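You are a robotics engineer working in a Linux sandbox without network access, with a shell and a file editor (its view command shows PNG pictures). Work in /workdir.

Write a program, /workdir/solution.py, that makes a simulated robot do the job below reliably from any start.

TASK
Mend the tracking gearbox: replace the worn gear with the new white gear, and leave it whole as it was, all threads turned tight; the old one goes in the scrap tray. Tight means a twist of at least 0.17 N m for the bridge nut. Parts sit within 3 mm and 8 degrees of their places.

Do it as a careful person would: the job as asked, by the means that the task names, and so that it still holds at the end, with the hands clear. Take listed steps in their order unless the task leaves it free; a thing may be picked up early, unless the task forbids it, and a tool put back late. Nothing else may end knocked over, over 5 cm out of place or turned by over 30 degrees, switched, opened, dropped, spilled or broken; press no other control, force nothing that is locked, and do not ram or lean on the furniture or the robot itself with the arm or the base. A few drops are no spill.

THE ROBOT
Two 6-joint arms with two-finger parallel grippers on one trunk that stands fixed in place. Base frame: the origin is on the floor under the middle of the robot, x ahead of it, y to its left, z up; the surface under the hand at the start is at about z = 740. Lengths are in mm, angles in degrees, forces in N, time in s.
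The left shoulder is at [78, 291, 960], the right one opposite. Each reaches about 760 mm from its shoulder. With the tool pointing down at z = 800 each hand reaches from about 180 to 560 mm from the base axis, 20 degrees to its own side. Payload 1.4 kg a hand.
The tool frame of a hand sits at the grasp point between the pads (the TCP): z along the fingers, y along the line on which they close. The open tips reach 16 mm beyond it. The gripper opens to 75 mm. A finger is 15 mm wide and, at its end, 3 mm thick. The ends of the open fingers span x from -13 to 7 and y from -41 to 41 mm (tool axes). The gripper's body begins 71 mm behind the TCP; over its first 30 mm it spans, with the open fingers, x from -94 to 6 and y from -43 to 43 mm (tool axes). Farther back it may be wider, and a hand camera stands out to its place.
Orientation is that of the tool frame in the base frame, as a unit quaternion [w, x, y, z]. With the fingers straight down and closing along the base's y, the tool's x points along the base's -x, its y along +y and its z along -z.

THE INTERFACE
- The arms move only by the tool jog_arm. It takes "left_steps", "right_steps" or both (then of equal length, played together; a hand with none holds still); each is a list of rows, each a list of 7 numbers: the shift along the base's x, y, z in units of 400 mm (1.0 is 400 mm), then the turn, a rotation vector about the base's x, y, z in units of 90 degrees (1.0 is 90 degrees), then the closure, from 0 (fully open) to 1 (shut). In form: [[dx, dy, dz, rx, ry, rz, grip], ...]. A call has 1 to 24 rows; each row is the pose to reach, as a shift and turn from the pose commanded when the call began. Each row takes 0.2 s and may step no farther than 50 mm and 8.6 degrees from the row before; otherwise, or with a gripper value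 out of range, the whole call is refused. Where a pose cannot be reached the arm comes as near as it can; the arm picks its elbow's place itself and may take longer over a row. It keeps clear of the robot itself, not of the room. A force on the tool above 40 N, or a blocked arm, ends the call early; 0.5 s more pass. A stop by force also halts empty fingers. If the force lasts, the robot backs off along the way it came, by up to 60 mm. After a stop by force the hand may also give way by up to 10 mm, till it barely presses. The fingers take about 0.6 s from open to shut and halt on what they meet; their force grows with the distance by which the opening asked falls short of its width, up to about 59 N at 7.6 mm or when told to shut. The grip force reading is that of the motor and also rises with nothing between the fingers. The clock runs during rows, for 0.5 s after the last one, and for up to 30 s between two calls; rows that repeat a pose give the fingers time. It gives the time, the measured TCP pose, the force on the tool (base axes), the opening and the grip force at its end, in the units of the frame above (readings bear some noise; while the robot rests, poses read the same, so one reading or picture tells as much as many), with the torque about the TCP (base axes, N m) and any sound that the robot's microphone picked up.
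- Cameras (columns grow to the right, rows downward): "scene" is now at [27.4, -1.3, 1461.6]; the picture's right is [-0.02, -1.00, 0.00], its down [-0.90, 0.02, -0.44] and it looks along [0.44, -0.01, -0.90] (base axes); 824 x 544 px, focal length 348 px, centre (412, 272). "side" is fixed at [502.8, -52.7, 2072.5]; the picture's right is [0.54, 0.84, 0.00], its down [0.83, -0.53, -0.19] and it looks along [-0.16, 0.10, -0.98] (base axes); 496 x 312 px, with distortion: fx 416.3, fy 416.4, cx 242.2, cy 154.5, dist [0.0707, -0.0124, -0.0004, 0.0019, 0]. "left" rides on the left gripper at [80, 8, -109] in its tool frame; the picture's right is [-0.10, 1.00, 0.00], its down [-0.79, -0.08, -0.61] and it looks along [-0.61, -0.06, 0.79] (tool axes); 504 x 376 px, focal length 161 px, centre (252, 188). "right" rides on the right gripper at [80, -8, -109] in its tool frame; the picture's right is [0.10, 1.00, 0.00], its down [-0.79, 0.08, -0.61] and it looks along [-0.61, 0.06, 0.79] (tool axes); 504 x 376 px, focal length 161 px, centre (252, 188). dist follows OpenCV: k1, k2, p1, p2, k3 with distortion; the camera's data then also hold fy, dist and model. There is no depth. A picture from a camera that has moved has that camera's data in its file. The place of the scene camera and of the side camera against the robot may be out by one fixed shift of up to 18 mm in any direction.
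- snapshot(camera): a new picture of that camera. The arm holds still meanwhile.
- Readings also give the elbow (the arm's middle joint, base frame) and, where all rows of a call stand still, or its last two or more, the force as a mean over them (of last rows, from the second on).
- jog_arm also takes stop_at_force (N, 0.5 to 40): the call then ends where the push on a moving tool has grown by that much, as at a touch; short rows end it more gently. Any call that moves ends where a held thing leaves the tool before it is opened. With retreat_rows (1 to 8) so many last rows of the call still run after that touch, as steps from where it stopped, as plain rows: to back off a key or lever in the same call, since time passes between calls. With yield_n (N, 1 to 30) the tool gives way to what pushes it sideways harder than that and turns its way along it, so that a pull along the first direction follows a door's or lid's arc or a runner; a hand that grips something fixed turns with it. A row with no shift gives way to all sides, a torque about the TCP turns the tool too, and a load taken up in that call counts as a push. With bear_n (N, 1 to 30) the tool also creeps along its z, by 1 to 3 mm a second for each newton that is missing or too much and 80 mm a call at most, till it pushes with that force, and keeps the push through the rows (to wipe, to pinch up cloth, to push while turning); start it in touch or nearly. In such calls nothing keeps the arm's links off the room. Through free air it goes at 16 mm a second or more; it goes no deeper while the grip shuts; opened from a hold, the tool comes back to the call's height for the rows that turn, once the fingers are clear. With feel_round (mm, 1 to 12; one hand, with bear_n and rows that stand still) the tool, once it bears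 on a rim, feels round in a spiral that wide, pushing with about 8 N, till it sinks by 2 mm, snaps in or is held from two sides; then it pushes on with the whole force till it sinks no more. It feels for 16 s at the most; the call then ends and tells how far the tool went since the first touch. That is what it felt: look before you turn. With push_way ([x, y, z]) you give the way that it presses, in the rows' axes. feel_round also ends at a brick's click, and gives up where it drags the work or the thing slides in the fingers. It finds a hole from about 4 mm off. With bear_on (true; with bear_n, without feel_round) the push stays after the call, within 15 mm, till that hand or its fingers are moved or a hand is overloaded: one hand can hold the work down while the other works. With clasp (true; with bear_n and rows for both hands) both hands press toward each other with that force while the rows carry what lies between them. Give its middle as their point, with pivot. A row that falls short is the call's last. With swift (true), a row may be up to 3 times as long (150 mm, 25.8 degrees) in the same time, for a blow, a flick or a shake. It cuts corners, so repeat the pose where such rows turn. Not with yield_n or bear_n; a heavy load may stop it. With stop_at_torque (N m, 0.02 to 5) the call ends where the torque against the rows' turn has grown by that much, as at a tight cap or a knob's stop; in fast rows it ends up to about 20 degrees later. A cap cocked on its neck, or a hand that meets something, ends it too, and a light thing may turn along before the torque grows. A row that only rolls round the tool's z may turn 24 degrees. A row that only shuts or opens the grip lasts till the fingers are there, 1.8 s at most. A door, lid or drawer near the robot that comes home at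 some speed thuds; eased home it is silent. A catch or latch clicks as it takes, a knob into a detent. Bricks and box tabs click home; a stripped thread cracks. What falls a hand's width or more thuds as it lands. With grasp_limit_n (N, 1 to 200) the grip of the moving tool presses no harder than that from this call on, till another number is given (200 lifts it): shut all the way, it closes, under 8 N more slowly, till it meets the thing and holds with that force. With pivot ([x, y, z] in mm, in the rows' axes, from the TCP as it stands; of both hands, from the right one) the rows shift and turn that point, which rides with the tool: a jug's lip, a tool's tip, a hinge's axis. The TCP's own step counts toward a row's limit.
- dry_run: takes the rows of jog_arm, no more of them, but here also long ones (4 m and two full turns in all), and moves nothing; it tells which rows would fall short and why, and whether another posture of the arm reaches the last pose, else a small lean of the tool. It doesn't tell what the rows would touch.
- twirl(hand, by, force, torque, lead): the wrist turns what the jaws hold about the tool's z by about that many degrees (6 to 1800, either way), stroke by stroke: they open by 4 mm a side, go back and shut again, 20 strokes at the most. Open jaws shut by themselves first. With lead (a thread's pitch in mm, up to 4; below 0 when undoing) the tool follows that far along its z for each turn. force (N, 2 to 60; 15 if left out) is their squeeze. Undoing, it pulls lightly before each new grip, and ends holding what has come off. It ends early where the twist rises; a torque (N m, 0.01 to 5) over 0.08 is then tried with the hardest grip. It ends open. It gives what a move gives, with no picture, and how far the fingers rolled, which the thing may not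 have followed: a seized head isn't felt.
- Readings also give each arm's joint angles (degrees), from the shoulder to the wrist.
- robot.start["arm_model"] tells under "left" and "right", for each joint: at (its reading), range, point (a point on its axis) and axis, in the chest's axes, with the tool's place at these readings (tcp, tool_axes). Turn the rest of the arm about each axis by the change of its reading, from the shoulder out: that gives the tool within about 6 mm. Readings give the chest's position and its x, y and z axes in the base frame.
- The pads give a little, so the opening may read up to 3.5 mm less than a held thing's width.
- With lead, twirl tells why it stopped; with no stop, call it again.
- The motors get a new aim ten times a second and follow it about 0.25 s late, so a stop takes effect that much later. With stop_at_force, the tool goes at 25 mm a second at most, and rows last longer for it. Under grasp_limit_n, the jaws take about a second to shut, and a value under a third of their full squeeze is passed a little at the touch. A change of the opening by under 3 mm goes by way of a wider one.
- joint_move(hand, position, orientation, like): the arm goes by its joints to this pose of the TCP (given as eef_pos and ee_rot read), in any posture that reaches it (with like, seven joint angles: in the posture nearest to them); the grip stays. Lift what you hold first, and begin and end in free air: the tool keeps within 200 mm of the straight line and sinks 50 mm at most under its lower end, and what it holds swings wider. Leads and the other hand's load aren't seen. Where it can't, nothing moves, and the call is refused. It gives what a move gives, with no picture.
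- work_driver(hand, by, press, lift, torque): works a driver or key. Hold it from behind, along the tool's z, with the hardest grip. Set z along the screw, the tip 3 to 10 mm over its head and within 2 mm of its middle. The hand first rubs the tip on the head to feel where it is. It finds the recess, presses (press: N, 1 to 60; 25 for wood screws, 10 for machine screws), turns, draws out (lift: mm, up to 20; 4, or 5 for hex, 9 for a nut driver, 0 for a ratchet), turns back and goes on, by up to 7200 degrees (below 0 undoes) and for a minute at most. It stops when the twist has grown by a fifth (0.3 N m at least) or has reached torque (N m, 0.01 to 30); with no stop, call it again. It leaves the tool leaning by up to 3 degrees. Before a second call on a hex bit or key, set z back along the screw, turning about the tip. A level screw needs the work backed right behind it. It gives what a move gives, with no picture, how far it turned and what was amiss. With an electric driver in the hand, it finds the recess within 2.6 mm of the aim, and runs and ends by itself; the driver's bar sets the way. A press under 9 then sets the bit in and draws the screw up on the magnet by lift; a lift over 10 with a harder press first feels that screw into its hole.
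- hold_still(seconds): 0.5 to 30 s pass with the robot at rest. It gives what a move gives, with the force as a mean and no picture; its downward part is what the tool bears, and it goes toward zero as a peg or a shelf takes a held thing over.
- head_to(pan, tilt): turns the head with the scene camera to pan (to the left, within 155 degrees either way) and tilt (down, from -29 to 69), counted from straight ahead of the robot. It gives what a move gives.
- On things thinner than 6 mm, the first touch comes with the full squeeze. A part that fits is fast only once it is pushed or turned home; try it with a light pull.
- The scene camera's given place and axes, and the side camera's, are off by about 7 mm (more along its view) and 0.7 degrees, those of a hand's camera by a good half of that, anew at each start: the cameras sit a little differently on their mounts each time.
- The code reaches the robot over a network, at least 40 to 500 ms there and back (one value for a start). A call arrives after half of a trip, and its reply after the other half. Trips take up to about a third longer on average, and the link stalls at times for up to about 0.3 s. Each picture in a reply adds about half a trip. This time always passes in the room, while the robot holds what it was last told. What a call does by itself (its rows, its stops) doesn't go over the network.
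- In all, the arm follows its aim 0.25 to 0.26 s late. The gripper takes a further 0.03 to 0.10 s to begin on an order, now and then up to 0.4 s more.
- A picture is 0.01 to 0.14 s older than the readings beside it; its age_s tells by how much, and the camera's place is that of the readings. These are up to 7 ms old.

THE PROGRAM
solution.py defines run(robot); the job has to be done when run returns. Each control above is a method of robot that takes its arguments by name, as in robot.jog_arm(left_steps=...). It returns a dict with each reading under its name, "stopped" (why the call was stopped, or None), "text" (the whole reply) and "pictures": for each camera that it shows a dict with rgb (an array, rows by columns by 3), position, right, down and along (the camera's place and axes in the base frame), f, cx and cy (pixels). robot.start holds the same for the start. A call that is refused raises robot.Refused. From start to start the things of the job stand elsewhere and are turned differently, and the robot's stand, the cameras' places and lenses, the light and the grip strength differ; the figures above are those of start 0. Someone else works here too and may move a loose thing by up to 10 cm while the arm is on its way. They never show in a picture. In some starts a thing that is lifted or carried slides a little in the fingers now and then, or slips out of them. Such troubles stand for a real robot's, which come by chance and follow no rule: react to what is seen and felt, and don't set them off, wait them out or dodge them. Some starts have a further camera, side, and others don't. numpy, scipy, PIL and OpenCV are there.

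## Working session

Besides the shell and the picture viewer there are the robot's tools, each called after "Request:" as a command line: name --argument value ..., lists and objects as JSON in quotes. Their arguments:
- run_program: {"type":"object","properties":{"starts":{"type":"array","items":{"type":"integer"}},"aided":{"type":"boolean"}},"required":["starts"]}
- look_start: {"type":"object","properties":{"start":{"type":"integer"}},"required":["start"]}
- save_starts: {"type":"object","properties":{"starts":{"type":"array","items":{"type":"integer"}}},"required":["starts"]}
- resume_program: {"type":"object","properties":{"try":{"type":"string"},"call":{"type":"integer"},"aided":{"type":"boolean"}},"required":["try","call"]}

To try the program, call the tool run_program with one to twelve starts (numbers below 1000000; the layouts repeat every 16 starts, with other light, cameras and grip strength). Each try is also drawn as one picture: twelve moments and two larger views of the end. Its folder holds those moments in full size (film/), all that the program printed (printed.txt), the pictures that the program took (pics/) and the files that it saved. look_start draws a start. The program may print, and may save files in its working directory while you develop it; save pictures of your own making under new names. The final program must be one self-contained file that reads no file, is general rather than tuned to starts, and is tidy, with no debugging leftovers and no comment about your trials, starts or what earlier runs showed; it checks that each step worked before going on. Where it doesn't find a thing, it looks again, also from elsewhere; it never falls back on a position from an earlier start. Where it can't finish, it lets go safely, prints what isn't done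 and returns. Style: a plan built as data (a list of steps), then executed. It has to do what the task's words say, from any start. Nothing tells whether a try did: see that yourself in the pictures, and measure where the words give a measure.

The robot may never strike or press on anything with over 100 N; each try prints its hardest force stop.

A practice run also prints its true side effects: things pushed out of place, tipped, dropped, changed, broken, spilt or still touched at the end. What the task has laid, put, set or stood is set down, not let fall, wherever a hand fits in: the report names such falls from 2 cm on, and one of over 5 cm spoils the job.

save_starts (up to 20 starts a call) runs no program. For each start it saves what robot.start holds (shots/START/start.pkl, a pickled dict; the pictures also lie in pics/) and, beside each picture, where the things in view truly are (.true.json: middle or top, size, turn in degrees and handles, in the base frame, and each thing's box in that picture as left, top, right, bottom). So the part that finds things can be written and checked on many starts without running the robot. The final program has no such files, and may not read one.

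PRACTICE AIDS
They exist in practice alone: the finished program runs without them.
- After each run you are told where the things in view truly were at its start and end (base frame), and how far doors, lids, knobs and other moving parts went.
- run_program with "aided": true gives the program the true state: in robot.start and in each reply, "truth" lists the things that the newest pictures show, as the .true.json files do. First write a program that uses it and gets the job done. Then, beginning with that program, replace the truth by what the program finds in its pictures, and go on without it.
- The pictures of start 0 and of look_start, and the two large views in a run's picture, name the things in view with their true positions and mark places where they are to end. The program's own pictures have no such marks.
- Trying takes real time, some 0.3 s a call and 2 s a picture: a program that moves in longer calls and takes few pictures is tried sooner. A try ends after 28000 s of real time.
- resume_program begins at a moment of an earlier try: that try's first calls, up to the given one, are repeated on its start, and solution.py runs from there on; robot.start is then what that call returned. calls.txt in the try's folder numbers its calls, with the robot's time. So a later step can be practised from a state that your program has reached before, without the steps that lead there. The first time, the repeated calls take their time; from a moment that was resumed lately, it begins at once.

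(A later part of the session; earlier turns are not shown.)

Request:
run_program --starts '[51,52,59,49,50,54,55,56,57,61,62,63]' --aided true

```text
start 51: the program ran to its end; ended at 1719 s after 903 calls; force stops 0; side effects: none; picture: runs/020_start51/film.png
truly, at the start (base frame, mm): white gear middle [390.0, 133.0, 757.0], turned 74.0 degrees; blue gear middle [525.0, 96.0, 800.0], turned -86.0 degrees; orange gear middle [525.0, 59.0, 809.0], turned -86.0 degrees; bridge plate middle [525.0, 110.0, 823.0], turned -90.0 degrees; bridge nut middle [525.0, 215.0, 833.0], turned -90.0 degrees; bridge nut middle [525.0, 5.0, 833.0], turned -90.0 degrees; worn gear middle [525.0, 134.0, 791.0], turned -86.0 degrees; scrap tray top [478.0, -175.0, 753.0], turned -97.0 degrees; gearbox chassis middle [525.0, 110.0, 794.0], turned -90.0 degrees; scrap tray middle [478.0, -175.0, 761.0], turned -97.0 degrees; gearbox board middle [555.0, 110.0, 749.0], turned -90.0 degrees
truly, at the end (base frame, mm): white gear middle [528.0, 134.0, 791.0], turned 81.0 degrees; blue gear middle [527.0, 97.0, 800.0], turned -88.0 degrees; orange gear middle [526.0, 59.0, 809.0], turned -89.0 degrees; bridge plate middle [528.0, 111.0, 823.0], turned -92.0 degrees; bridge nut middle [530.0, 215.0, 833.0], turned -117.0 degrees; bridge nut middle [524.0, 5.0, 833.0], turned -123.0 degrees; worn gear middle [478.0, -175.0, 762.0], turned -118.0 degrees; scrap tray top [479.0, -175.0, 753.0], turned -97.0 degrees; scrap tray middle [479.0, -175.0, 761.0], turned -97.0 degrees; gearbox chassis middle [527.0, 110.0, 794.0], turned -92.0 degrees; gearbox board middle [556.0, 110.0, 749.0], turned -90.0 degrees
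The gearbox is mended. 1719.3 None

start 52: the program ran to its end; ended at 1341 s after 791 calls; force stops 0; side effects: none; picture: runs/020_start52/film.png
truly, at the start (base frame, mm): white gear middle [354.0, 167.0, 758.0], turned 148.0 degrees; blue gear middle [475.0, 96.0, 800.0], turned -86.0 degrees; orange gear middle [475.0, 59.0, 809.0], turned -86.0 degrees; bridge plate middle [475.0, 110.0, 823.0], turned -90.0 degrees; bridge nut middle [475.0, 215.0, 833.0], turned -90.0 degrees; bridge nut middle [475.0, 5.0, 833.0], turned -90.0 degrees; worn gear middle [475.0, 134.0, 791.0], turned -86.0 degrees; scrap tray top [530.0, -120.0, 753.0], turned -90.0 degrees; gearbox chassis middle [475.0, 110.0, 794.0], turned -90.0 degrees; scrap tray middle [530.0, -120.0, 761.0], turned -90.0 degrees; gearbox board middle [505.0, 110.0, 749.0], turned -90.0 degrees
truly, at the end (base frame, mm): white gear middle [475.0, 134.0, 791.0], turned 150.0 degrees; blue gear middle [475.0, 97.0, 800.0], turned -86.0 degrees; orange gear middle [474.0, 59.0, 809.0], turned -87.0 degrees; bridge plate middle [474.0, 109.0, 823.0], turned -91.0 degrees; bridge nut middle [476.0, 215.0, 833.0], turned -122.0 degrees; bridge nut middle [474.0, 5.0, 833.0], turned -111.0 degrees; worn gear middle [532.0, -124.0, 762.0], turned -91.0 degrees; scrap tray top [530.0, -120.0, 753.0], turned -90.0 degrees; gearbox chassis middle [475.0, 110.0, 794.0], turned -91.0 degrees; gearbox board middle [505.0, 110.0, 749.0], turned -90.0 degrees; scrap tray middle [530.0, -120.0, 761.0], turned -90.0 degrees
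The gearbox is mended. 1340.5 None

start 59: the program ran to its end; ended at 1720 s after 926 calls; force stops 0; side effects: none; picture: runs/020_start59/film.png
truly, at the start (base frame, mm): white gear middle [392.0, -71.0, 757.0], turned -90.0 degrees; blue gear middle [525.0, 46.0, 800.0], turned -86.0 degrees; orange gear middle [525.0, 9.0, 809.0], turned -86.0 degrees; bridge plate middle [525.0, 60.0, 823.0], turned -90.0 degrees; bridge nut middle [525.0, 165.0, 833.0], turned -90.0 degrees; bridge nut middle [525.0, -45.0, 833.0], turned -90.0 degrees; worn gear middle [525.0, 84.0, 791.0], turned -86.0 degrees; scrap tray top [545.0, -153.0, 753.0], turned 148.0 degrees; scrap tray middle [545.0, -153.0, 761.0], turned 148.0 degrees; gearbox chassis middle [525.0, 60.0, 794.0], turned -90.0 degrees; gearbox board middle [555.0, 60.0, 749.0], turned -90.0 degrees
truly, at the end (base frame, mm): white gear middle [527.0, 84.0, 791.0], turned -73.0 degrees; blue gear middle [527.0, 46.0, 800.0], turned -86.0 degrees; orange gear middle [526.0, 9.0, 809.0], turned -83.0 degrees; bridge plate middle [527.0, 60.0, 823.0], turned -91.0 degrees; bridge nut middle [527.0, 165.0, 833.0], turned -72.0 degrees; bridge nut middle [526.0, -45.0, 833.0], turned -57.0 degrees; worn gear middle [549.0, -153.0, 762.0], turned -92.0 degrees; scrap tray top [545.0, -153.0, 753.0], turned 148.0 degrees; scrap tray middle [545.0, -153.0, 761.0], turned 148.0 degrees; gearbox chassis middle [526.0, 60.0, 794.0], turned -91.0 degrees
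The gearbox is mended. 1719.8 None

start 49: the program ran to its end; ended at 1413 s after 770 calls; force stops 0; side effects: none; picture: runs/020_start49/film.png
truly, at the start (base frame, mm): white gear middle [324.0, -226.0, 758.0], turned 58.0 degrees; blue gear middle [425.0, -54.0, 800.0], turned -86.0 degrees; orange gear middle [425.0, -91.0, 809.0], turned -86.0 degrees; bridge plate middle [425.0, -40.0, 823.0], turned -90.0 degrees; bridge nut middle [425.0, 65.0, 833.0], turned -90.0 degrees; bridge nut middle [425.0, -145.0, 833.0], turned -90.0 degrees; worn gear middle [425.0, -16.0, 791.0], turned -86.0 degrees; scrap tray top [480.0, -270.0, 753.0], turned -90.0 degrees; gearbox chassis middle [425.0, -40.0, 794.0], turned -90.0 degrees; scrap tray middle [480.0, -270.0, 761.0], turned -90.0 degrees; gearbox board middle [455.0, -40.0, 749.0], turned -90.0 degrees
truly, at the end (base frame, mm): white gear middle [427.0, -16.0, 791.0], turned 81.0 degrees; blue gear middle [427.0, -53.0, 800.0], turned -86.0 degrees; orange gear middle [427.0, -91.0, 809.0], turned -84.0 degrees; bridge plate middle [427.0, -40.0, 823.0], turned -90.0 degrees; bridge nut middle [427.0, 65.0, 833.0], turned 64.0 degrees; bridge nut middle [426.0, -145.0, 833.0], turned 30.0 degrees; worn gear middle [479.0, -268.0, 762.0], turned -119.0 degrees; scrap tray top [480.0, -270.0, 753.0], turned -90.0 degrees; scrap tray middle [480.0, -270.0, 761.0], turned -90.0 degrees; gearbox chassis middle [427.0, -40.0, 794.0], turned -90.0 degrees; gearbox board middle [455.0, -40.0, 749.0], turned -90.0 degrees
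The gearbox is mended. 1412.9 [(193, 'the left nut does not come off')]

start 50: the program ran to its end; ended at 1314 s after 733 calls; force stops 0; side effects: none; picture: runs/020_start50/film.png
truly, at the start (base frame, mm): white gear middle [425.0, -208.0, 758.0], turned -56.0 degrees; blue gear middle [475.0, -4.0, 800.0], turned -86.0 degrees; orange gear middle [475.0, -41.0, 809.0], turned -86.0 degrees; bridge plate middle [475.0, 10.0, 823.0], turned -90.0 degrees; bridge nut middle [475.0, 115.0, 833.0], turned -90.0 degrees; bridge nut middle [475.0, -95.0, 833.0], turned -90.0 degrees; worn gear middle [475.0, 34.0, 791.0], turned -86.0 degrees; scrap tray top [530.0, -220.0, 753.0], turned -90.0 degrees; scrap tray middle [530.0, -220.0, 761.0], turned -90.0 degrees; gearbox chassis middle [475.0, 10.0, 794.0], turned -90.0 degrees; gearbox board middle [505.0, 10.0, 749.0], turned -90.0 degrees
truly, at the end (base frame, mm): white gear middle [479.0, 34.0, 791.0], turned -63.0 degrees; blue gear middle [479.0, -4.0, 800.0], turned -84.0 degrees; orange gear middle [478.0, -41.0, 809.0], turned -89.0 degrees; bridge plate middle [479.0, 9.0, 823.0], turned -90.0 degrees; bridge nut middle [479.0, 115.0, 833.0], turned -96.0 degrees; bridge nut middle [478.0, -95.0, 833.0], turned 31.0 degrees; worn gear middle [528.0, -221.0, 762.0], turned -84.0 degrees; scrap tray top [530.0, -220.0, 753.0], turned -90.0 degrees; scrap tray middle [530.0, -220.0, 761.0], turned -90.0 degrees; gearbox chassis middle [479.0, 10.0, 794.0], turned -90.0 degrees; gearbox board middle [506.0, 10.0, 749.0], turned -90.0 degrees
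The gearbox is mended. 1314.2 None

start 54: the program ran to its end; ended at 1344 s after 709 calls; force stops 0; side effects: none; picture: runs/020_start54/film.png
truly, at the start (base frame, mm): white gear middle [346.0, -140.0, 758.0], turned -106.0 degrees; blue gear middle [425.0, 96.0, 800.0], turned -86.0 degrees; orange gear middle [425.0, 59.0, 809.0], turned -86.0 degrees; bridge plate middle [425.0, 110.0, 823.0], turned -90.0 degrees; bridge nut middle [425.0, 215.0, 833.0], turned -90.0 degrees; bridge nut middle [425.0, 5.0, 833.0], turned -90.0 degrees; worn gear middle [425.0, 134.0, 791.0], turned -86.0 degrees; scrap tray top [461.0, -84.0, 753.0], turned 176.0 degrees; gearbox chassis middle [425.0, 110.0, 794.0], turned -90.0 degrees; scrap tray middle [461.0, -84.0, 761.0], turned 176.0 degrees; gearbox board middle [455.0, 110.0, 749.0], turned -90.0 degrees; yellow lead middle [613.0, -348.0, 743.0]
truly, at the end (base frame, mm): white gear middle [428.0, 133.0, 791.0], turned -73.0 degrees; blue gear middle [428.0, 96.0, 800.0], turned -86.0 degrees; orange gear middle [428.0, 59.0, 809.0], turned -85.0 degrees; bridge plate middle [427.0, 109.0, 823.0], turned -90.0 degrees; bridge nut middle [427.0, 215.0, 833.0], turned -119.0 degrees; bridge nut middle [428.0, 5.0, 833.0], turned 15.0 degrees; worn gear middle [463.0, -85.0, 762.0], turned -105.0 degrees; scrap tray top [461.0, -84.0, 753.0], turned 176.0 degrees; gearbox chassis middle [428.0, 110.0, 794.0], turned -90.0 degrees; gearbox board middle [455.0, 110.0, 749.0], turned -90.0 degrees; scrap tray middle [461.0, -84.0, 761.0], turned 176.0 degrees; yellow lead middle [613.0, -348.0, 743.0]
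The gearbox is mended. 1343.5 None

start 55: the program ran to its end; ended at 1225 s after 714 calls; force stops 0; side effects: none; picture: runs/020_start55/film.png
truly, at the start (base frame, mm): white gear middle [300.0, -59.0, 758.0], turned 24.0 degrees; blue gear middle [425.0, 146.0, 800.0], turned -86.0 degrees; orange gear middle [425.0, 109.0, 809.0], turned -86.0 degrees; bridge plate middle [425.0, 160.0, 823.0], turned -90.0 degrees; bridge nut middle [425.0, 265.0, 833.0], turned -90.0 degrees; bridge nut middle [425.0, 55.0, 833.0], turned -90.0 degrees; worn gear middle [425.0, 184.0, 791.0], turned -86.0 degrees; scrap tray top [480.0, -70.0, 753.0], turned -90.0 degrees; gearbox chassis middle [425.0, 160.0, 794.0], turned -90.0 degrees; gearbox board middle [455.0, 160.0, 749.0], turned -90.0 degrees; scrap tray middle [480.0, -70.0, 761.0], turned -90.0 degrees; gearbox leaflet middle [738.0, 163.0, 873.0], turned -93.0 degrees
truly, at the end (base frame, mm): white gear middle [427.0, 184.0, 791.0], turned 60.0 degrees; blue gear middle [427.0, 147.0, 800.0], turned -87.0 degrees; orange gear middle [426.0, 109.0, 809.0], turned -87.0 degrees; bridge plate middle [427.0, 160.0, 823.0], turned -91.0 degrees; bridge nut middle [428.0, 265.0, 833.0], turned -130.0 degrees; bridge nut middle [425.0, 55.0, 833.0], turned -91.0 degrees; worn gear middle [479.0, -70.0, 762.0], turned -110.0 degrees; scrap tray top [480.0, -70.0, 753.0], turned -90.0 degrees; gearbox chassis middle [426.0, 160.0, 794.0], turned -91.0 degrees; gearbox board middle [455.0, 160.0, 749.0], turned -90.0 degrees; scrap tray middle [480.0, -70.0, 761.0], turned -90.0 degrees
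The gearbox is mended. 1224.5 [(395, 'the left nut is not where it was')]

start 56: the program ran to its end; ended at 1280 s after 761 calls; force stops 0; side effects: none; picture: runs/020_start56/film.png
truly, at the start (base frame, mm): white gear middle [247.0, 8.0, 758.0], turned 121.0 degrees; blue gear middle [375.0, 146.0, 800.0], turned -86.0 degrees; orange gear middle [375.0, 109.0, 809.0], turned -86.0 degrees; bridge plate middle [375.0, 160.0, 823.0], turned -90.0 degrees; bridge nut middle [375.0, 265.0, 833.0], turned -90.0 degrees; bridge nut middle [375.0, 55.0, 833.0], turned -90.0 degrees; worn gear middle [375.0, 184.0, 791.0], turned -86.0 degrees; scrap tray top [430.0, -70.0, 753.0], turned -90.0 degrees; gearbox chassis middle [375.0, 160.0, 794.0], turned -90.0 degrees; gearbox board middle [405.0, 160.0, 749.0], turned -90.0 degrees; scrap tray middle [430.0, -70.0, 761.0], turned -90.0 degrees; gearbox leaflet middle [695.0, 101.0, 873.0], turned -91.0 degrees
truly, at the end (base frame, mm): white gear middle [377.0, 184.0, 791.0], turned 175.0 degrees; blue gear middle [376.0, 147.0, 800.0], turned -84.0 degrees; orange gear middle [376.0, 109.0, 809.0], turned -86.0 degrees; bridge plate middle [377.0, 160.0, 823.0], turned -90.0 degrees; bridge nut middle [376.0, 265.0, 833.0], turned -117.0 degrees; bridge nut middle [377.0, 55.0, 833.0], turned -85.0 degrees; worn gear middle [429.0, -69.0, 762.0], turned -112.0 degrees; scrap tray top [430.0, -70.0, 753.0], turned -90.0 degrees; gearbox chassis middle [376.0, 160.0, 794.0], turned -90.0 degrees; gearbox board middle [405.0, 160.0, 749.0], turned -90.0 degrees; scrap tray middle [430.0, -70.0, 761.0], turned -90.0 degrees; yellow lead middle [563.0, -298.0, 743.0]; red lead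 middle [563.0, -423.0, 743.0]
The gearbox is mended. 1279.8 None

start 57: the program ran to its end; ended at 1251 s after 731 calls; force stops 0; side effects: none; picture: runs/020_start57/film.png
truly, at the start (base frame, mm): white gear middle [306.0, -43.0, 758.0], turned 109.0 degrees; blue gear middle [425.0, 46.0, 800.0], turned -86.0 degrees; orange gear middle [425.0, 9.0, 809.0], turned -86.0 degrees; bridge plate middle [425.0, 60.0, 823.0], turned -90.0 degrees; bridge nut middle [425.0, 165.0, 833.0], turned -90.0 degrees; bridge nut middle [425.0, -45.0, 833.0], turned -90.0 degrees; worn gear middle [425.0, 84.0, 791.0], turned -86.0 degrees; scrap tray top [480.0, -170.0, 753.0], turned -90.0 degrees; gearbox chassis middle [425.0, 60.0, 794.0], turned -90.0 degrees; gearbox board middle [455.0, 60.0, 749.0], turned -90.0 degrees; scrap tray middle [480.0, -170.0, 761.0], turned -90.0 degrees
truly, at the end (base frame, mm): white gear middle [427.0, 84.0, 791.0], turned 152.0 degrees; blue gear middle [427.0, 47.0, 800.0], turned -87.0 degrees; orange gear middle [427.0, 9.0, 809.0], turned -80.0 degrees; bridge plate middle [427.0, 60.0, 823.0], turned -90.0 degrees; bridge nut middle [427.0, 165.0, 833.0], turned -108.0 degrees; bridge nut middle [427.0, -45.0, 833.0], turned 8.0 degrees; worn gear middle [481.0, -170.0, 762.0], turned -86.0 degrees; scrap tray top [480.0, -170.0, 753.0], turned -90.0 degrees; scrap tray middle [480.0, -170.0, 761.0], turned -90.0 degrees; gearbox chassis middle [427.0, 60.0, 794.0], turned -90.0 degrees; gearbox board middle [455.0, 60.0, 749.0], turned -90.0 degrees; yellow lead middle [613.0, -398.0, 743.0]
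The gearbox is mended. 1250.5 [(378, 'the orange gear is not where it was')]

start 61: the program ran to its end; ended at 1358 s after 813 calls; force stops 0; side effects: none; picture: runs/020_start61/film.png
truly, at the start (base frame, mm): white gear middle [289.0, -34.0, 756.0], turned -99.0 degrees; blue gear middle [425.0, 47.0, 800.0], turned -86.0 degrees; orange gear middle [425.0, 9.0, 809.0], turned -86.0 degrees; bridge plate middle [425.0, 60.0, 823.0], turned -90.0 degrees; bridge nut middle [425.0, 165.0, 833.0], turned -90.0 degrees; bridge nut middle [425.0, -45.0, 833.0], turned -90.0 degrees; worn gear middle [425.0, 84.0, 791.0], turned -86.0 degrees; scrap tray top [434.0, -178.0, 753.0], turned 23.0 degrees; scrap tray middle [434.0, -178.0, 761.0], turned 23.0 degrees; gearbox chassis middle [425.0, 60.0, 794.0], turned -90.0 degrees; gearbox board middle [455.0, 60.0, 749.0], turned -90.0 degrees
truly, at the end (base frame, mm): white gear middle [427.0, 84.0, 791.0], turned -138.0 degrees; blue gear middle [427.0, 46.0, 800.0], turned -87.0 degrees; orange gear middle [428.0, 9.0, 809.0], turned -82.0 degrees; bridge plate middle [427.0, 60.0, 823.0], turned -89.0 degrees; bridge nut middle [426.0, 165.0, 833.0], turned -101.0 degrees; bridge nut middle [428.0, -45.0, 833.0], turned 13.0 degrees; worn gear middle [434.0, -177.0, 762.0], turned -115.0 degrees; scrap tray top [434.0, -178.0, 753.0], turned 23.0 degrees; scrap tray middle [434.0, -178.0, 761.0], turned 23.0 degrees; gearbox chassis middle [427.0, 60.0, 794.0], turned -89.0 degrees; gearbox board middle [455.0, 60.0, 749.0], turned -90.0 degrees; yellow lead middle [613.0, -398.0, 743.0]
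The gearbox is mended. 1358.0 None

start 62: the program ran to its end; ended at 1442 s after 761 calls; force stops 0; side effects: none; picture: runs/020_start62/film.png
truly, at the start (base frame, mm): white gear middle [333.0, 252.0, 758.0], turned 174.0 degrees; blue gear middle [425.0, 96.0, 800.0], turned -86.0 degrees; orange gear middle [425.0, 59.0, 809.0], turned -86.0 degrees; bridge plate middle [425.0, 110.0, 823.0], turned -90.0 degrees; bridge nut middle [425.0, 215.0, 833.0], turned -90.0 degrees; bridge nut middle [425.0, 5.0, 833.0], turned -90.0 degrees; worn gear middle [425.0, 134.0, 791.0], turned -86.0 degrees; scrap tray top [399.0, -126.0, 753.0], turned 79.0 degrees; scrap tray middle [399.0, -126.0, 761.0], turned 79.0 degrees; gearbox chassis middle [425.0, 110.0, 794.0], turned -90.0 degrees; gearbox board middle [455.0, 110.0, 749.0], turned -90.0 degrees
truly, at the end (base frame, mm): white gear middle [428.0, 133.0, 791.0], turned 160.0 degrees; blue gear middle [429.0, 96.0, 800.0], turned -103.0 degrees; orange gear middle [429.0, 58.0, 809.0], turned -85.0 degrees; bridge plate middle [428.0, 109.0, 823.0], turned -89.0 degrees; bridge nut middle [427.0, 214.0, 833.0], turned -119.0 degrees; bridge nut middle [430.0, 4.0, 833.0], turned 12.0 degrees; worn gear middle [402.0, -127.0, 762.0], turned -108.0 degrees; scrap tray top [399.0, -126.0, 753.0], turned 79.0 degrees; scrap tray middle [399.0, -126.0, 761.0], turned 79.0 degrees; gearbox chassis middle [428.0, 109.0, 794.0], turned -89.0 degrees; gearbox board middle [455.0, 110.0, 749.0], turned -90.0 degrees; yellow lead middle [613.0, -348.0, 743.0]
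The gearbox is mended. 1441.9 [(322, 'the blue gear is not where it was')]

start 63: the program ran to its end; ended at 1331 s after 717 calls; force stops 0; side effects: none; picture: runs/020_start63/film.png
truly, at the start (base frame, mm): white gear middle [320.0, -20.0, 758.0], turned 135.0 degrees; blue gear middle [425.0, -3.0, 800.0], turned -86.0 degrees; orange gear middle [425.0, -41.0, 809.0], turned -86.0 degrees; bridge plate middle [425.0, 10.0, 823.0], turned -90.0 degrees; bridge nut middle [425.0, 115.0, 833.0], turned -90.0 degrees; bridge nut middle [425.0, -95.0, 833.0], turned -90.0 degrees; worn gear middle [425.0, 34.0, 791.0], turned -86.0 degrees; scrap tray top [398.0, -214.0, 753.0], turned 157.0 degrees; scrap tray middle [398.0, -214.0, 761.0], turned 157.0 degrees; gearbox chassis middle [425.0, 10.0, 794.0], turned -90.0 degrees; gearbox board middle [455.0, 10.0, 749.0], turned -90.0 degrees
truly, at the end (base frame, mm): white gear middle [426.0, 34.0, 791.0], turned 167.0 degrees; blue gear middle [426.0, -3.0, 800.0], turned -87.0 degrees; orange gear middle [426.0, -41.0, 809.0], turned -86.0 degrees; bridge plate middle [426.0, 10.0, 823.0], turned -90.0 degrees; bridge nut middle [426.0, 115.0, 833.0], turned -102.0 degrees; bridge nut middle [426.0, -95.0, 833.0], turned 32.0 degrees; worn gear middle [400.0, -215.0, 762.0], turned -113.0 degrees; scrap tray top [398.0, -214.0, 753.0], turned 157.0 degrees; scrap tray middle [398.0, -214.0, 761.0], turned 157.0 degrees; gearbox chassis middle [426.0, 10.0, 794.0], turned -90.0 degrees; gearbox board middle [455.0, 10.0, 749.0], turned -90.0 degrees
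The gearbox is mended. 1331.3 None
```

```bash
cd /workdir; ls dev dev/src dev/exp; wc -l dev/src/*; cat dev/build.sh
```

```text
dev:
ba.py
base0.py
build.sh
exp
fing.py
fit003.pkl
fit003b.pkl
fit004.pkl
kin0.py
lag.py
lib.py
looks.py
m012.pkl
mont.py
qe.pkl
show.py
src
src_v1
src_v2
src_v3
src_v4
src_v5
t1.py
t10.py
t11.py
t12.py
t13.py
t14.py
t15.py
t16.py
t17.py
t18.py
t19.py
t2.py
t20.py
t21.py
t22.py
t23.py
t24.py
t25.py
t26.py
t27.py
t28.py
t29.py
t3.py
t30.py
t31.py
t32.py
t33.py
t34.py
t35.py
t36.py
t37.py
t38.py
t39.py
t4.py
t40.py
t41.py
t42.py
t43.py
t44.py
t45.py
t5.py
t6.py
t7.py
t8.py
t9.py
vis0.py

dev/exp:
bind.py
body.py
drop.py
e1.py
e2.py
e3.py
e4.py
e5.py
full.py
unscrew.py

dev/src:
a_geometry.py
b_models.py
c_vision.py
d_hand.py
e_bench.py
f_grips.py
g_job.py
z_dev.py
    99 dev/src/a_geometry.py
   245 dev/src/b_models.py
   359 dev/src/c_vision.py
   345 dev/src/d_hand.py
   370 dev/src/e_bench.py
   177 dev/src/f_grips.py
   443 dev/src/g_job.py
    90 dev/src/z_dev.py
  2128 total
#!/bin/bash
# build.sh experiment.py -> dev solution ; build.sh (no args) -> final
cd /workdir/dev
if [ -n "$1" ]; then cat src/[a-y]_*.py src/z_dev.py "$1" > ../solution.py; else cat src/[a-y]_*.py | grep -v '^ *\(self\|job\)\.say(' > ../solution.py; fi
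python3 -m py_compile ../solution.py; rm -rf ../__pycache__
```

```bash
cd /workdir; ls runs | tail -15; grep -n " pull \| stroke " runs/020_start49/trace.txt | head -60
```

```text
019_start27
019_start36
019_start48
020_start49
020_start50
020_start51
020_start52
020_start54
020_start55
020_start56
020_start57
020_start59
020_start61
020_start62
020_start63
18:  29 stroke right nut 0.55 True tips 6.58 R gap 23.4 Fz 0 Mz -0.08 | true [   0 -105   85] yaw 109 tilt 0 err [-0.  0. -0.] mytilt 0.0
22:  33 stroke right nut 1.11 True tips 6.59 R gap 23.4 Fz 1 Mz -0.08 | true [   0 -105   86] yaw -51 tilt 0 err [-0.   0.  -0.5] mytilt 0.0
26:  37 stroke right nut 1.66 True tips 6.69 R gap 23.8 Fz -0 Mz -0.09 | true [   0 -105   86] yaw 149 tilt 0 err [-0.   0.   0.1] mytilt 0.0
30:  41 stroke right nut 2.22 True tips 6.15 R gap 23.4 Fz -0 Mz -0.09 | true [   0 -105   87] yaw -12 tilt 0 err [-0.   0.  -0.4] mytilt 0.0
34:  45 stroke right nut 2.77 True tips 6.15 R gap 23.8 Fz -1 Mz -0.10 | true [   0 -105   87] yaw -173 tilt 0 err [-0.   0.   0.2] mytilt 0.0
38:  49 stroke right nut 3.32 True tips 6.67 R gap 23.8 Fz 0 Mz -0.08 | true [   1 -105   88] yaw 27 tilt 0 err [-1.   0.  -0.3] mytilt 0.0
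42:  53 stroke right nut 3.88 True tips 7.58 R gap 23.4 Fz -0 Mz -0.11 | true [   1 -105   88] yaw -134 tilt 0 err [-1.   0.   0.3] mytilt 0.0
46:  57 stroke right nut 4.43 True tips 7.59 R gap 23.8 Fz 0 Mz -0.08 | true [   1 -105   89] yaw 65 tilt 0 err [-1.   0.  -0.2] mytilt 0.0
50:  61 stroke right nut 4.98 True tips 8.69 R gap 23.8 Fz 0 Mz -0.09 | true [   1 -105   89] yaw -96 tilt 0 err [-1.   0.   0.4] mytilt 0.0
54:  65 stroke right nut 5.53 True tips 8.99 R gap 23.4 Fz -1 Mz -0.11 | true [   1 -105   90] yaw 104 tilt 0 err [-1.   0.  -0.1] mytilt 0.0
58:  70 stroke right nut 5.94 True tips 8.93 R gap 23.8 Fz -1 Mz -0.09 | true [   1 -105   90] yaw -109 tilt 0 err [-1.   0.   0.3] mytilt 0.0
62:  74 stroke right nut 6.22 True tips 10.38 R gap 23.8 Fz 1 Mz -0.06 | true [   0 -105   91] yaw -9 tilt 1 err [-0.   0.  -0.6] mytilt 0.0
63:  75 pull right nut 9.46 R gap 23.8 Fz -3 Mz -0.04 | true [   1 -105  100] yaw -9 tilt 1 err [ 0.1 -1.2 -0.2] mytilt 0.8
86:  114 stroke left nut 0.55 True tips 5.23 L gap 23.4 Fz 0 Mz -0.08 | true [ -1 105  85] yaw 110 tilt 0 err [ 1. -0. -0.] mytilt 0.0
90:  119 stroke left nut 1.11 True tips 4.69 L gap 23.8 Fz 1 Mz -0.07 | true [ -1 105  86] yaw -51 tilt 0 err [ 1.  -0.  -0.5] mytilt 0.0
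94:  124 stroke left nut 1.66 True tips 5.94 L gap 23.4 Fz -1 Mz -0.06 | true [ -1 105  86] yaw 148 tilt 0 err [ 1.  -0.   0.1] mytilt 0.0
98:  128 stroke left nut 2.21 True tips 6.4 L gap 23.4 Fz -1 Mz -0.05 | true [ -1 105  87] yaw -13 tilt 0 err [ 1.  -0.  -0.4] mytilt 0.0
102:  133 stroke left nut 2.77 True tips 7.23 L gap 23.8 Fz 0 Mz -0.06 | true [ -1 105  87] yaw -174 tilt 0 err [ 1.  -0.   0.2] mytilt 0.0
106:  137 stroke left nut 3.32 True tips 7.07 L gap 23.4 Fz -0 Mz -0.07 | true [  0 105  88] yaw 26 tilt 0 err [ 0.  -0.  -0.3] mytilt 0.0
110:  142 stroke left nut 3.88 True tips 7.98 L gap 23.8 Fz 0 Mz -0.03 | true [  0 105  88] yaw -134 tilt 0 err [ 0.  -0.   0.3] mytilt 0.0
114:  146 stroke left nut 4.43 True tips 8.43 L gap 23.8 Fz 0 Mz -0.07 | true [  0 105  89] yaw 65 tilt 0 err [ 0.  -0.  -0.2] mytilt 0.0
118:  150 stroke left nut 4.98 True tips 9.29 L gap 23.4 Fz 1 Mz -0.04 | true [ -1 105  89] yaw -98 tilt 0 err [ 1.  -0.   0.4] mytilt 0.0
122:  154 stroke left nut 3.29 True tips 6.95 L gap 23.8 Fz -2 Mz -0.08 | true [ -1 105  90] yaw 102 tilt 0 err [ 1.  -0.  -2.3] mytilt 0.0
126:  158 stroke left nut 3.84 True tips 8.69 L gap 23.8 Fz 0 Mz -0.05 | true [ -1 105  90] yaw -58 tilt 0 err [ 1.  -0.  -1.8] mytilt 0.0
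130:  162 stroke left nut 4.4 True tips 8.1 L gap 23.4 Fz 0 Mz -0.06 | true [ -1 104  90] yaw 142 tilt 0 err [ 1.   1.  -1.2] mytilt 0.0
134:  166 stroke left nut 4.95 True tips 10.39 L gap 23.8 Fz -1 Mz -0.06 | true [ -1 105  91] yaw -19 tilt 1 err [ 1.  -0.  -1.6] mytilt 0.0
138:  170 stroke left nut 3.34 True tips 8.78 L gap 23.8 Fz -0 Mz -0.07 | true [ -1 105  90] yaw 179 tilt 0 err [ 1.  -0.  -2.3] mytilt 0.0
142:  175 stroke left nut 3.9 True tips 7.58 L gap 23.4 Fz 0 Mz -0.01 | true [ -1 105  91] yaw 21 tilt 1 err [ 1.  -0.  -2.7] mytilt 0.0
146:  180 stroke left nut 4.45 True tips 9.34 L gap 23.8 Fz 0 Mz -0.05 | true [ -1 105  90] yaw -138 tilt 0 err [ 1.  -0.  -1.1] mytilt 0.0
150:  184 stroke left nut 5.01 True tips 10.19 L gap 23.8 Fz 0 Mz -0.01 | true [  0 105  90] yaw 61 tilt 0 err [ 0.  -0.  -0.6] mytilt 0.0
154:  189 stroke left nut 5.56 True tips 9.76 L gap 23.4 Fz 0 Mz -0.07 | true [ -1 104  91] yaw -99 tilt 1 err [ 1.  1. -1.] mytilt 0.0
158:  193 stroke left nut 5.94 True tips 10.47 L gap 23.8 Fz -1 Mz -0.04 | true [ -1 105  91] yaw 40 tilt 2 err [ 1.  -0.  -0.7] mytilt 0.0
172:  214 stroke left nut 6.22 True tips 11.66 L gap 23.4 Fz -0 Mz -0.07 | true [  0 105  92] yaw 139 tilt 0 err [ 0.  -0.  -1.6] mytilt 0.0
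173:  215 pull left nut 9.32 L gap 23.4 Fz -2 Mz -0.02 | true [  0 104 102] yaw 139 tilt 0 err [ 0.7  1.8 -2.3] mytilt 0.6
377:  521 stroke left nut 5.44 True tips 6.11 L gap 23.8 Fz 0 Mz 0.07 | true [ -1 105  90] yaw -109 tilt 0 err [ 1.  -0.  -0.2] mytilt 0.0
381:  526 stroke left nut 4.89 True tips 5.69 L gap 23.8 Fz -0 Mz 0.01 | true [ -1 105  89] yaw 52 tilt 0 err [ 1.  -0.   0.3] mytilt 0.0
385:  530 stroke left nut 4.34 True tips 5.33 L gap 23.4 Fz -0 Mz 0.06 | true [ -1 105  89] yaw -148 tilt 0 err [ 1.  -0.  -0.3] mytilt 0.0
389:  534 stroke left nut 3.78 True tips 5.01 L gap 23.8 Fz -0 Mz 0.05 | true [  0 105  88] yaw 13 tilt 0 err [ 0.  -0.   0.2] mytilt 0.0
393:  538 stroke left nut 3.23 True tips 5.39 L gap 23.8 Fz 0 Mz 0.08 | true [  0 105  88] yaw 174 tilt 0 err [ 0.  -0.  -0.4] mytilt 0.0
397:  542 stroke left nut 2.67 True tips 4.75 L gap 23.4 Fz 1 Mz 0.00 | true [  0 105  87] yaw -27 tilt 0 err [ 0.  -0.   0.1] mytilt 0.0
401:  546 stroke left nut 2.12 True tips 4.06 L gap 23.8 Fz 1 Mz 0.05 | true [  0 105  87] yaw 133 tilt 0 err [ 0.  -0.  -0.5] mytilt 0.0
405:  550 stroke left nut 1.56 True tips 3.63 L gap 23.8 Fz -0 Mz 0.08 | true [  0 105  86] yaw -66 tilt 0 err [ 0. -0. -0.] mytilt 0.0
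409:  554 stroke left nut 1.01 True tips 5.75 L gap 23.4 Fz 0 Mz 0.04 | true [  0 105  85] yaw 94 tilt 0 err [ 0.  -0.   0.4] mytilt 0.0
413:  558 stroke left nut 0.45 True tips 3.55 L gap 23.8 Fz 0 Mz 0.02 | true [  1 105  85] yaw -105 tilt 0 err [-1.  -0.  -0.1] mytilt 0.0
493:  666 stroke right nut 5.45 True tips 7.88 R gap 23.8 Fz 1 Mz 0.11 | true [   0 -105   90] yaw -144 tilt 0 err [-0.   0.  -0.2] mytilt 0.0
497:  670 stroke right nut 4.89 True tips 7.08 R gap 23.8 Fz 0 Mz 0.03 | true [   0 -105   89] yaw 19 tilt 0 err [-0.   0.   0.3] mytilt 0.0
501:  674 stroke right nut 4.34 True tips 6.93 R gap 23.4 Fz 1 Mz 0.09 | true [   0 -105   89] yaw 178 tilt 0 err [-0.   0.  -0.3] mytilt 0.0
505:  678 stroke right nut 3.79 True tips 6.66 R gap 23.8 Fz 0 Mz 0.08 | true [   0 -105   88] yaw -21 tilt 0 err [-0.   0.   0.2] mytilt 0.0
509:  682 stroke right nut 3.23 True tips 5.77 R gap 23.8 Fz -0 Mz 0.06 | true [   0 -105   88] yaw 140 tilt 0 err [-0.   0.  -0.4] mytilt 0.0
513:  687 stroke right nut 2.68 True tips 5.56 R gap 23.4 Fz 0 Mz 0.06 | true [   0 -105   87] yaw -61 tilt 0 err [-0.   0.   0.1] mytilt 0.0
517:  691 stroke right nut 2.13 True tips 4.55 R gap 23.8 Fz 0 Mz 0.09 | true [   0 -105   87] yaw 100 tilt 0 err [-0.   0.  -0.5] mytilt 0.0
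521:  696 stroke right nut 1.57 True tips 4.68 R gap 23.4 Fz -0 Mz 0.03 | true [   0 -105   86] yaw -99 tilt 0 err [-0.  0. -0.] mytilt 0.0
525:  701 stroke right nut 1.02 True tips 4.07 R gap 23.4 Fz 3 Mz 0.08 | true [   0 -105   85] yaw 60 tilt 0 err [-0.   0.   0.4] mytilt 0.0
529:  705 stroke right nut 0.47 True tips 4.27 R gap 23.8 Fz 0 Mz 0.04 | true [  -1 -105   85] yaw -138 tilt 0 err [ 1.   0.  -0.1] mytilt 0.0
533:  709 stroke right nut 0.4 True tips 4.99 R gap 23.4 Fz 0 Mz 0.10 | true [   0 -105   85] yaw -160 tilt 0 err [-0.   0.  -0.2] mytilt 0.0
```

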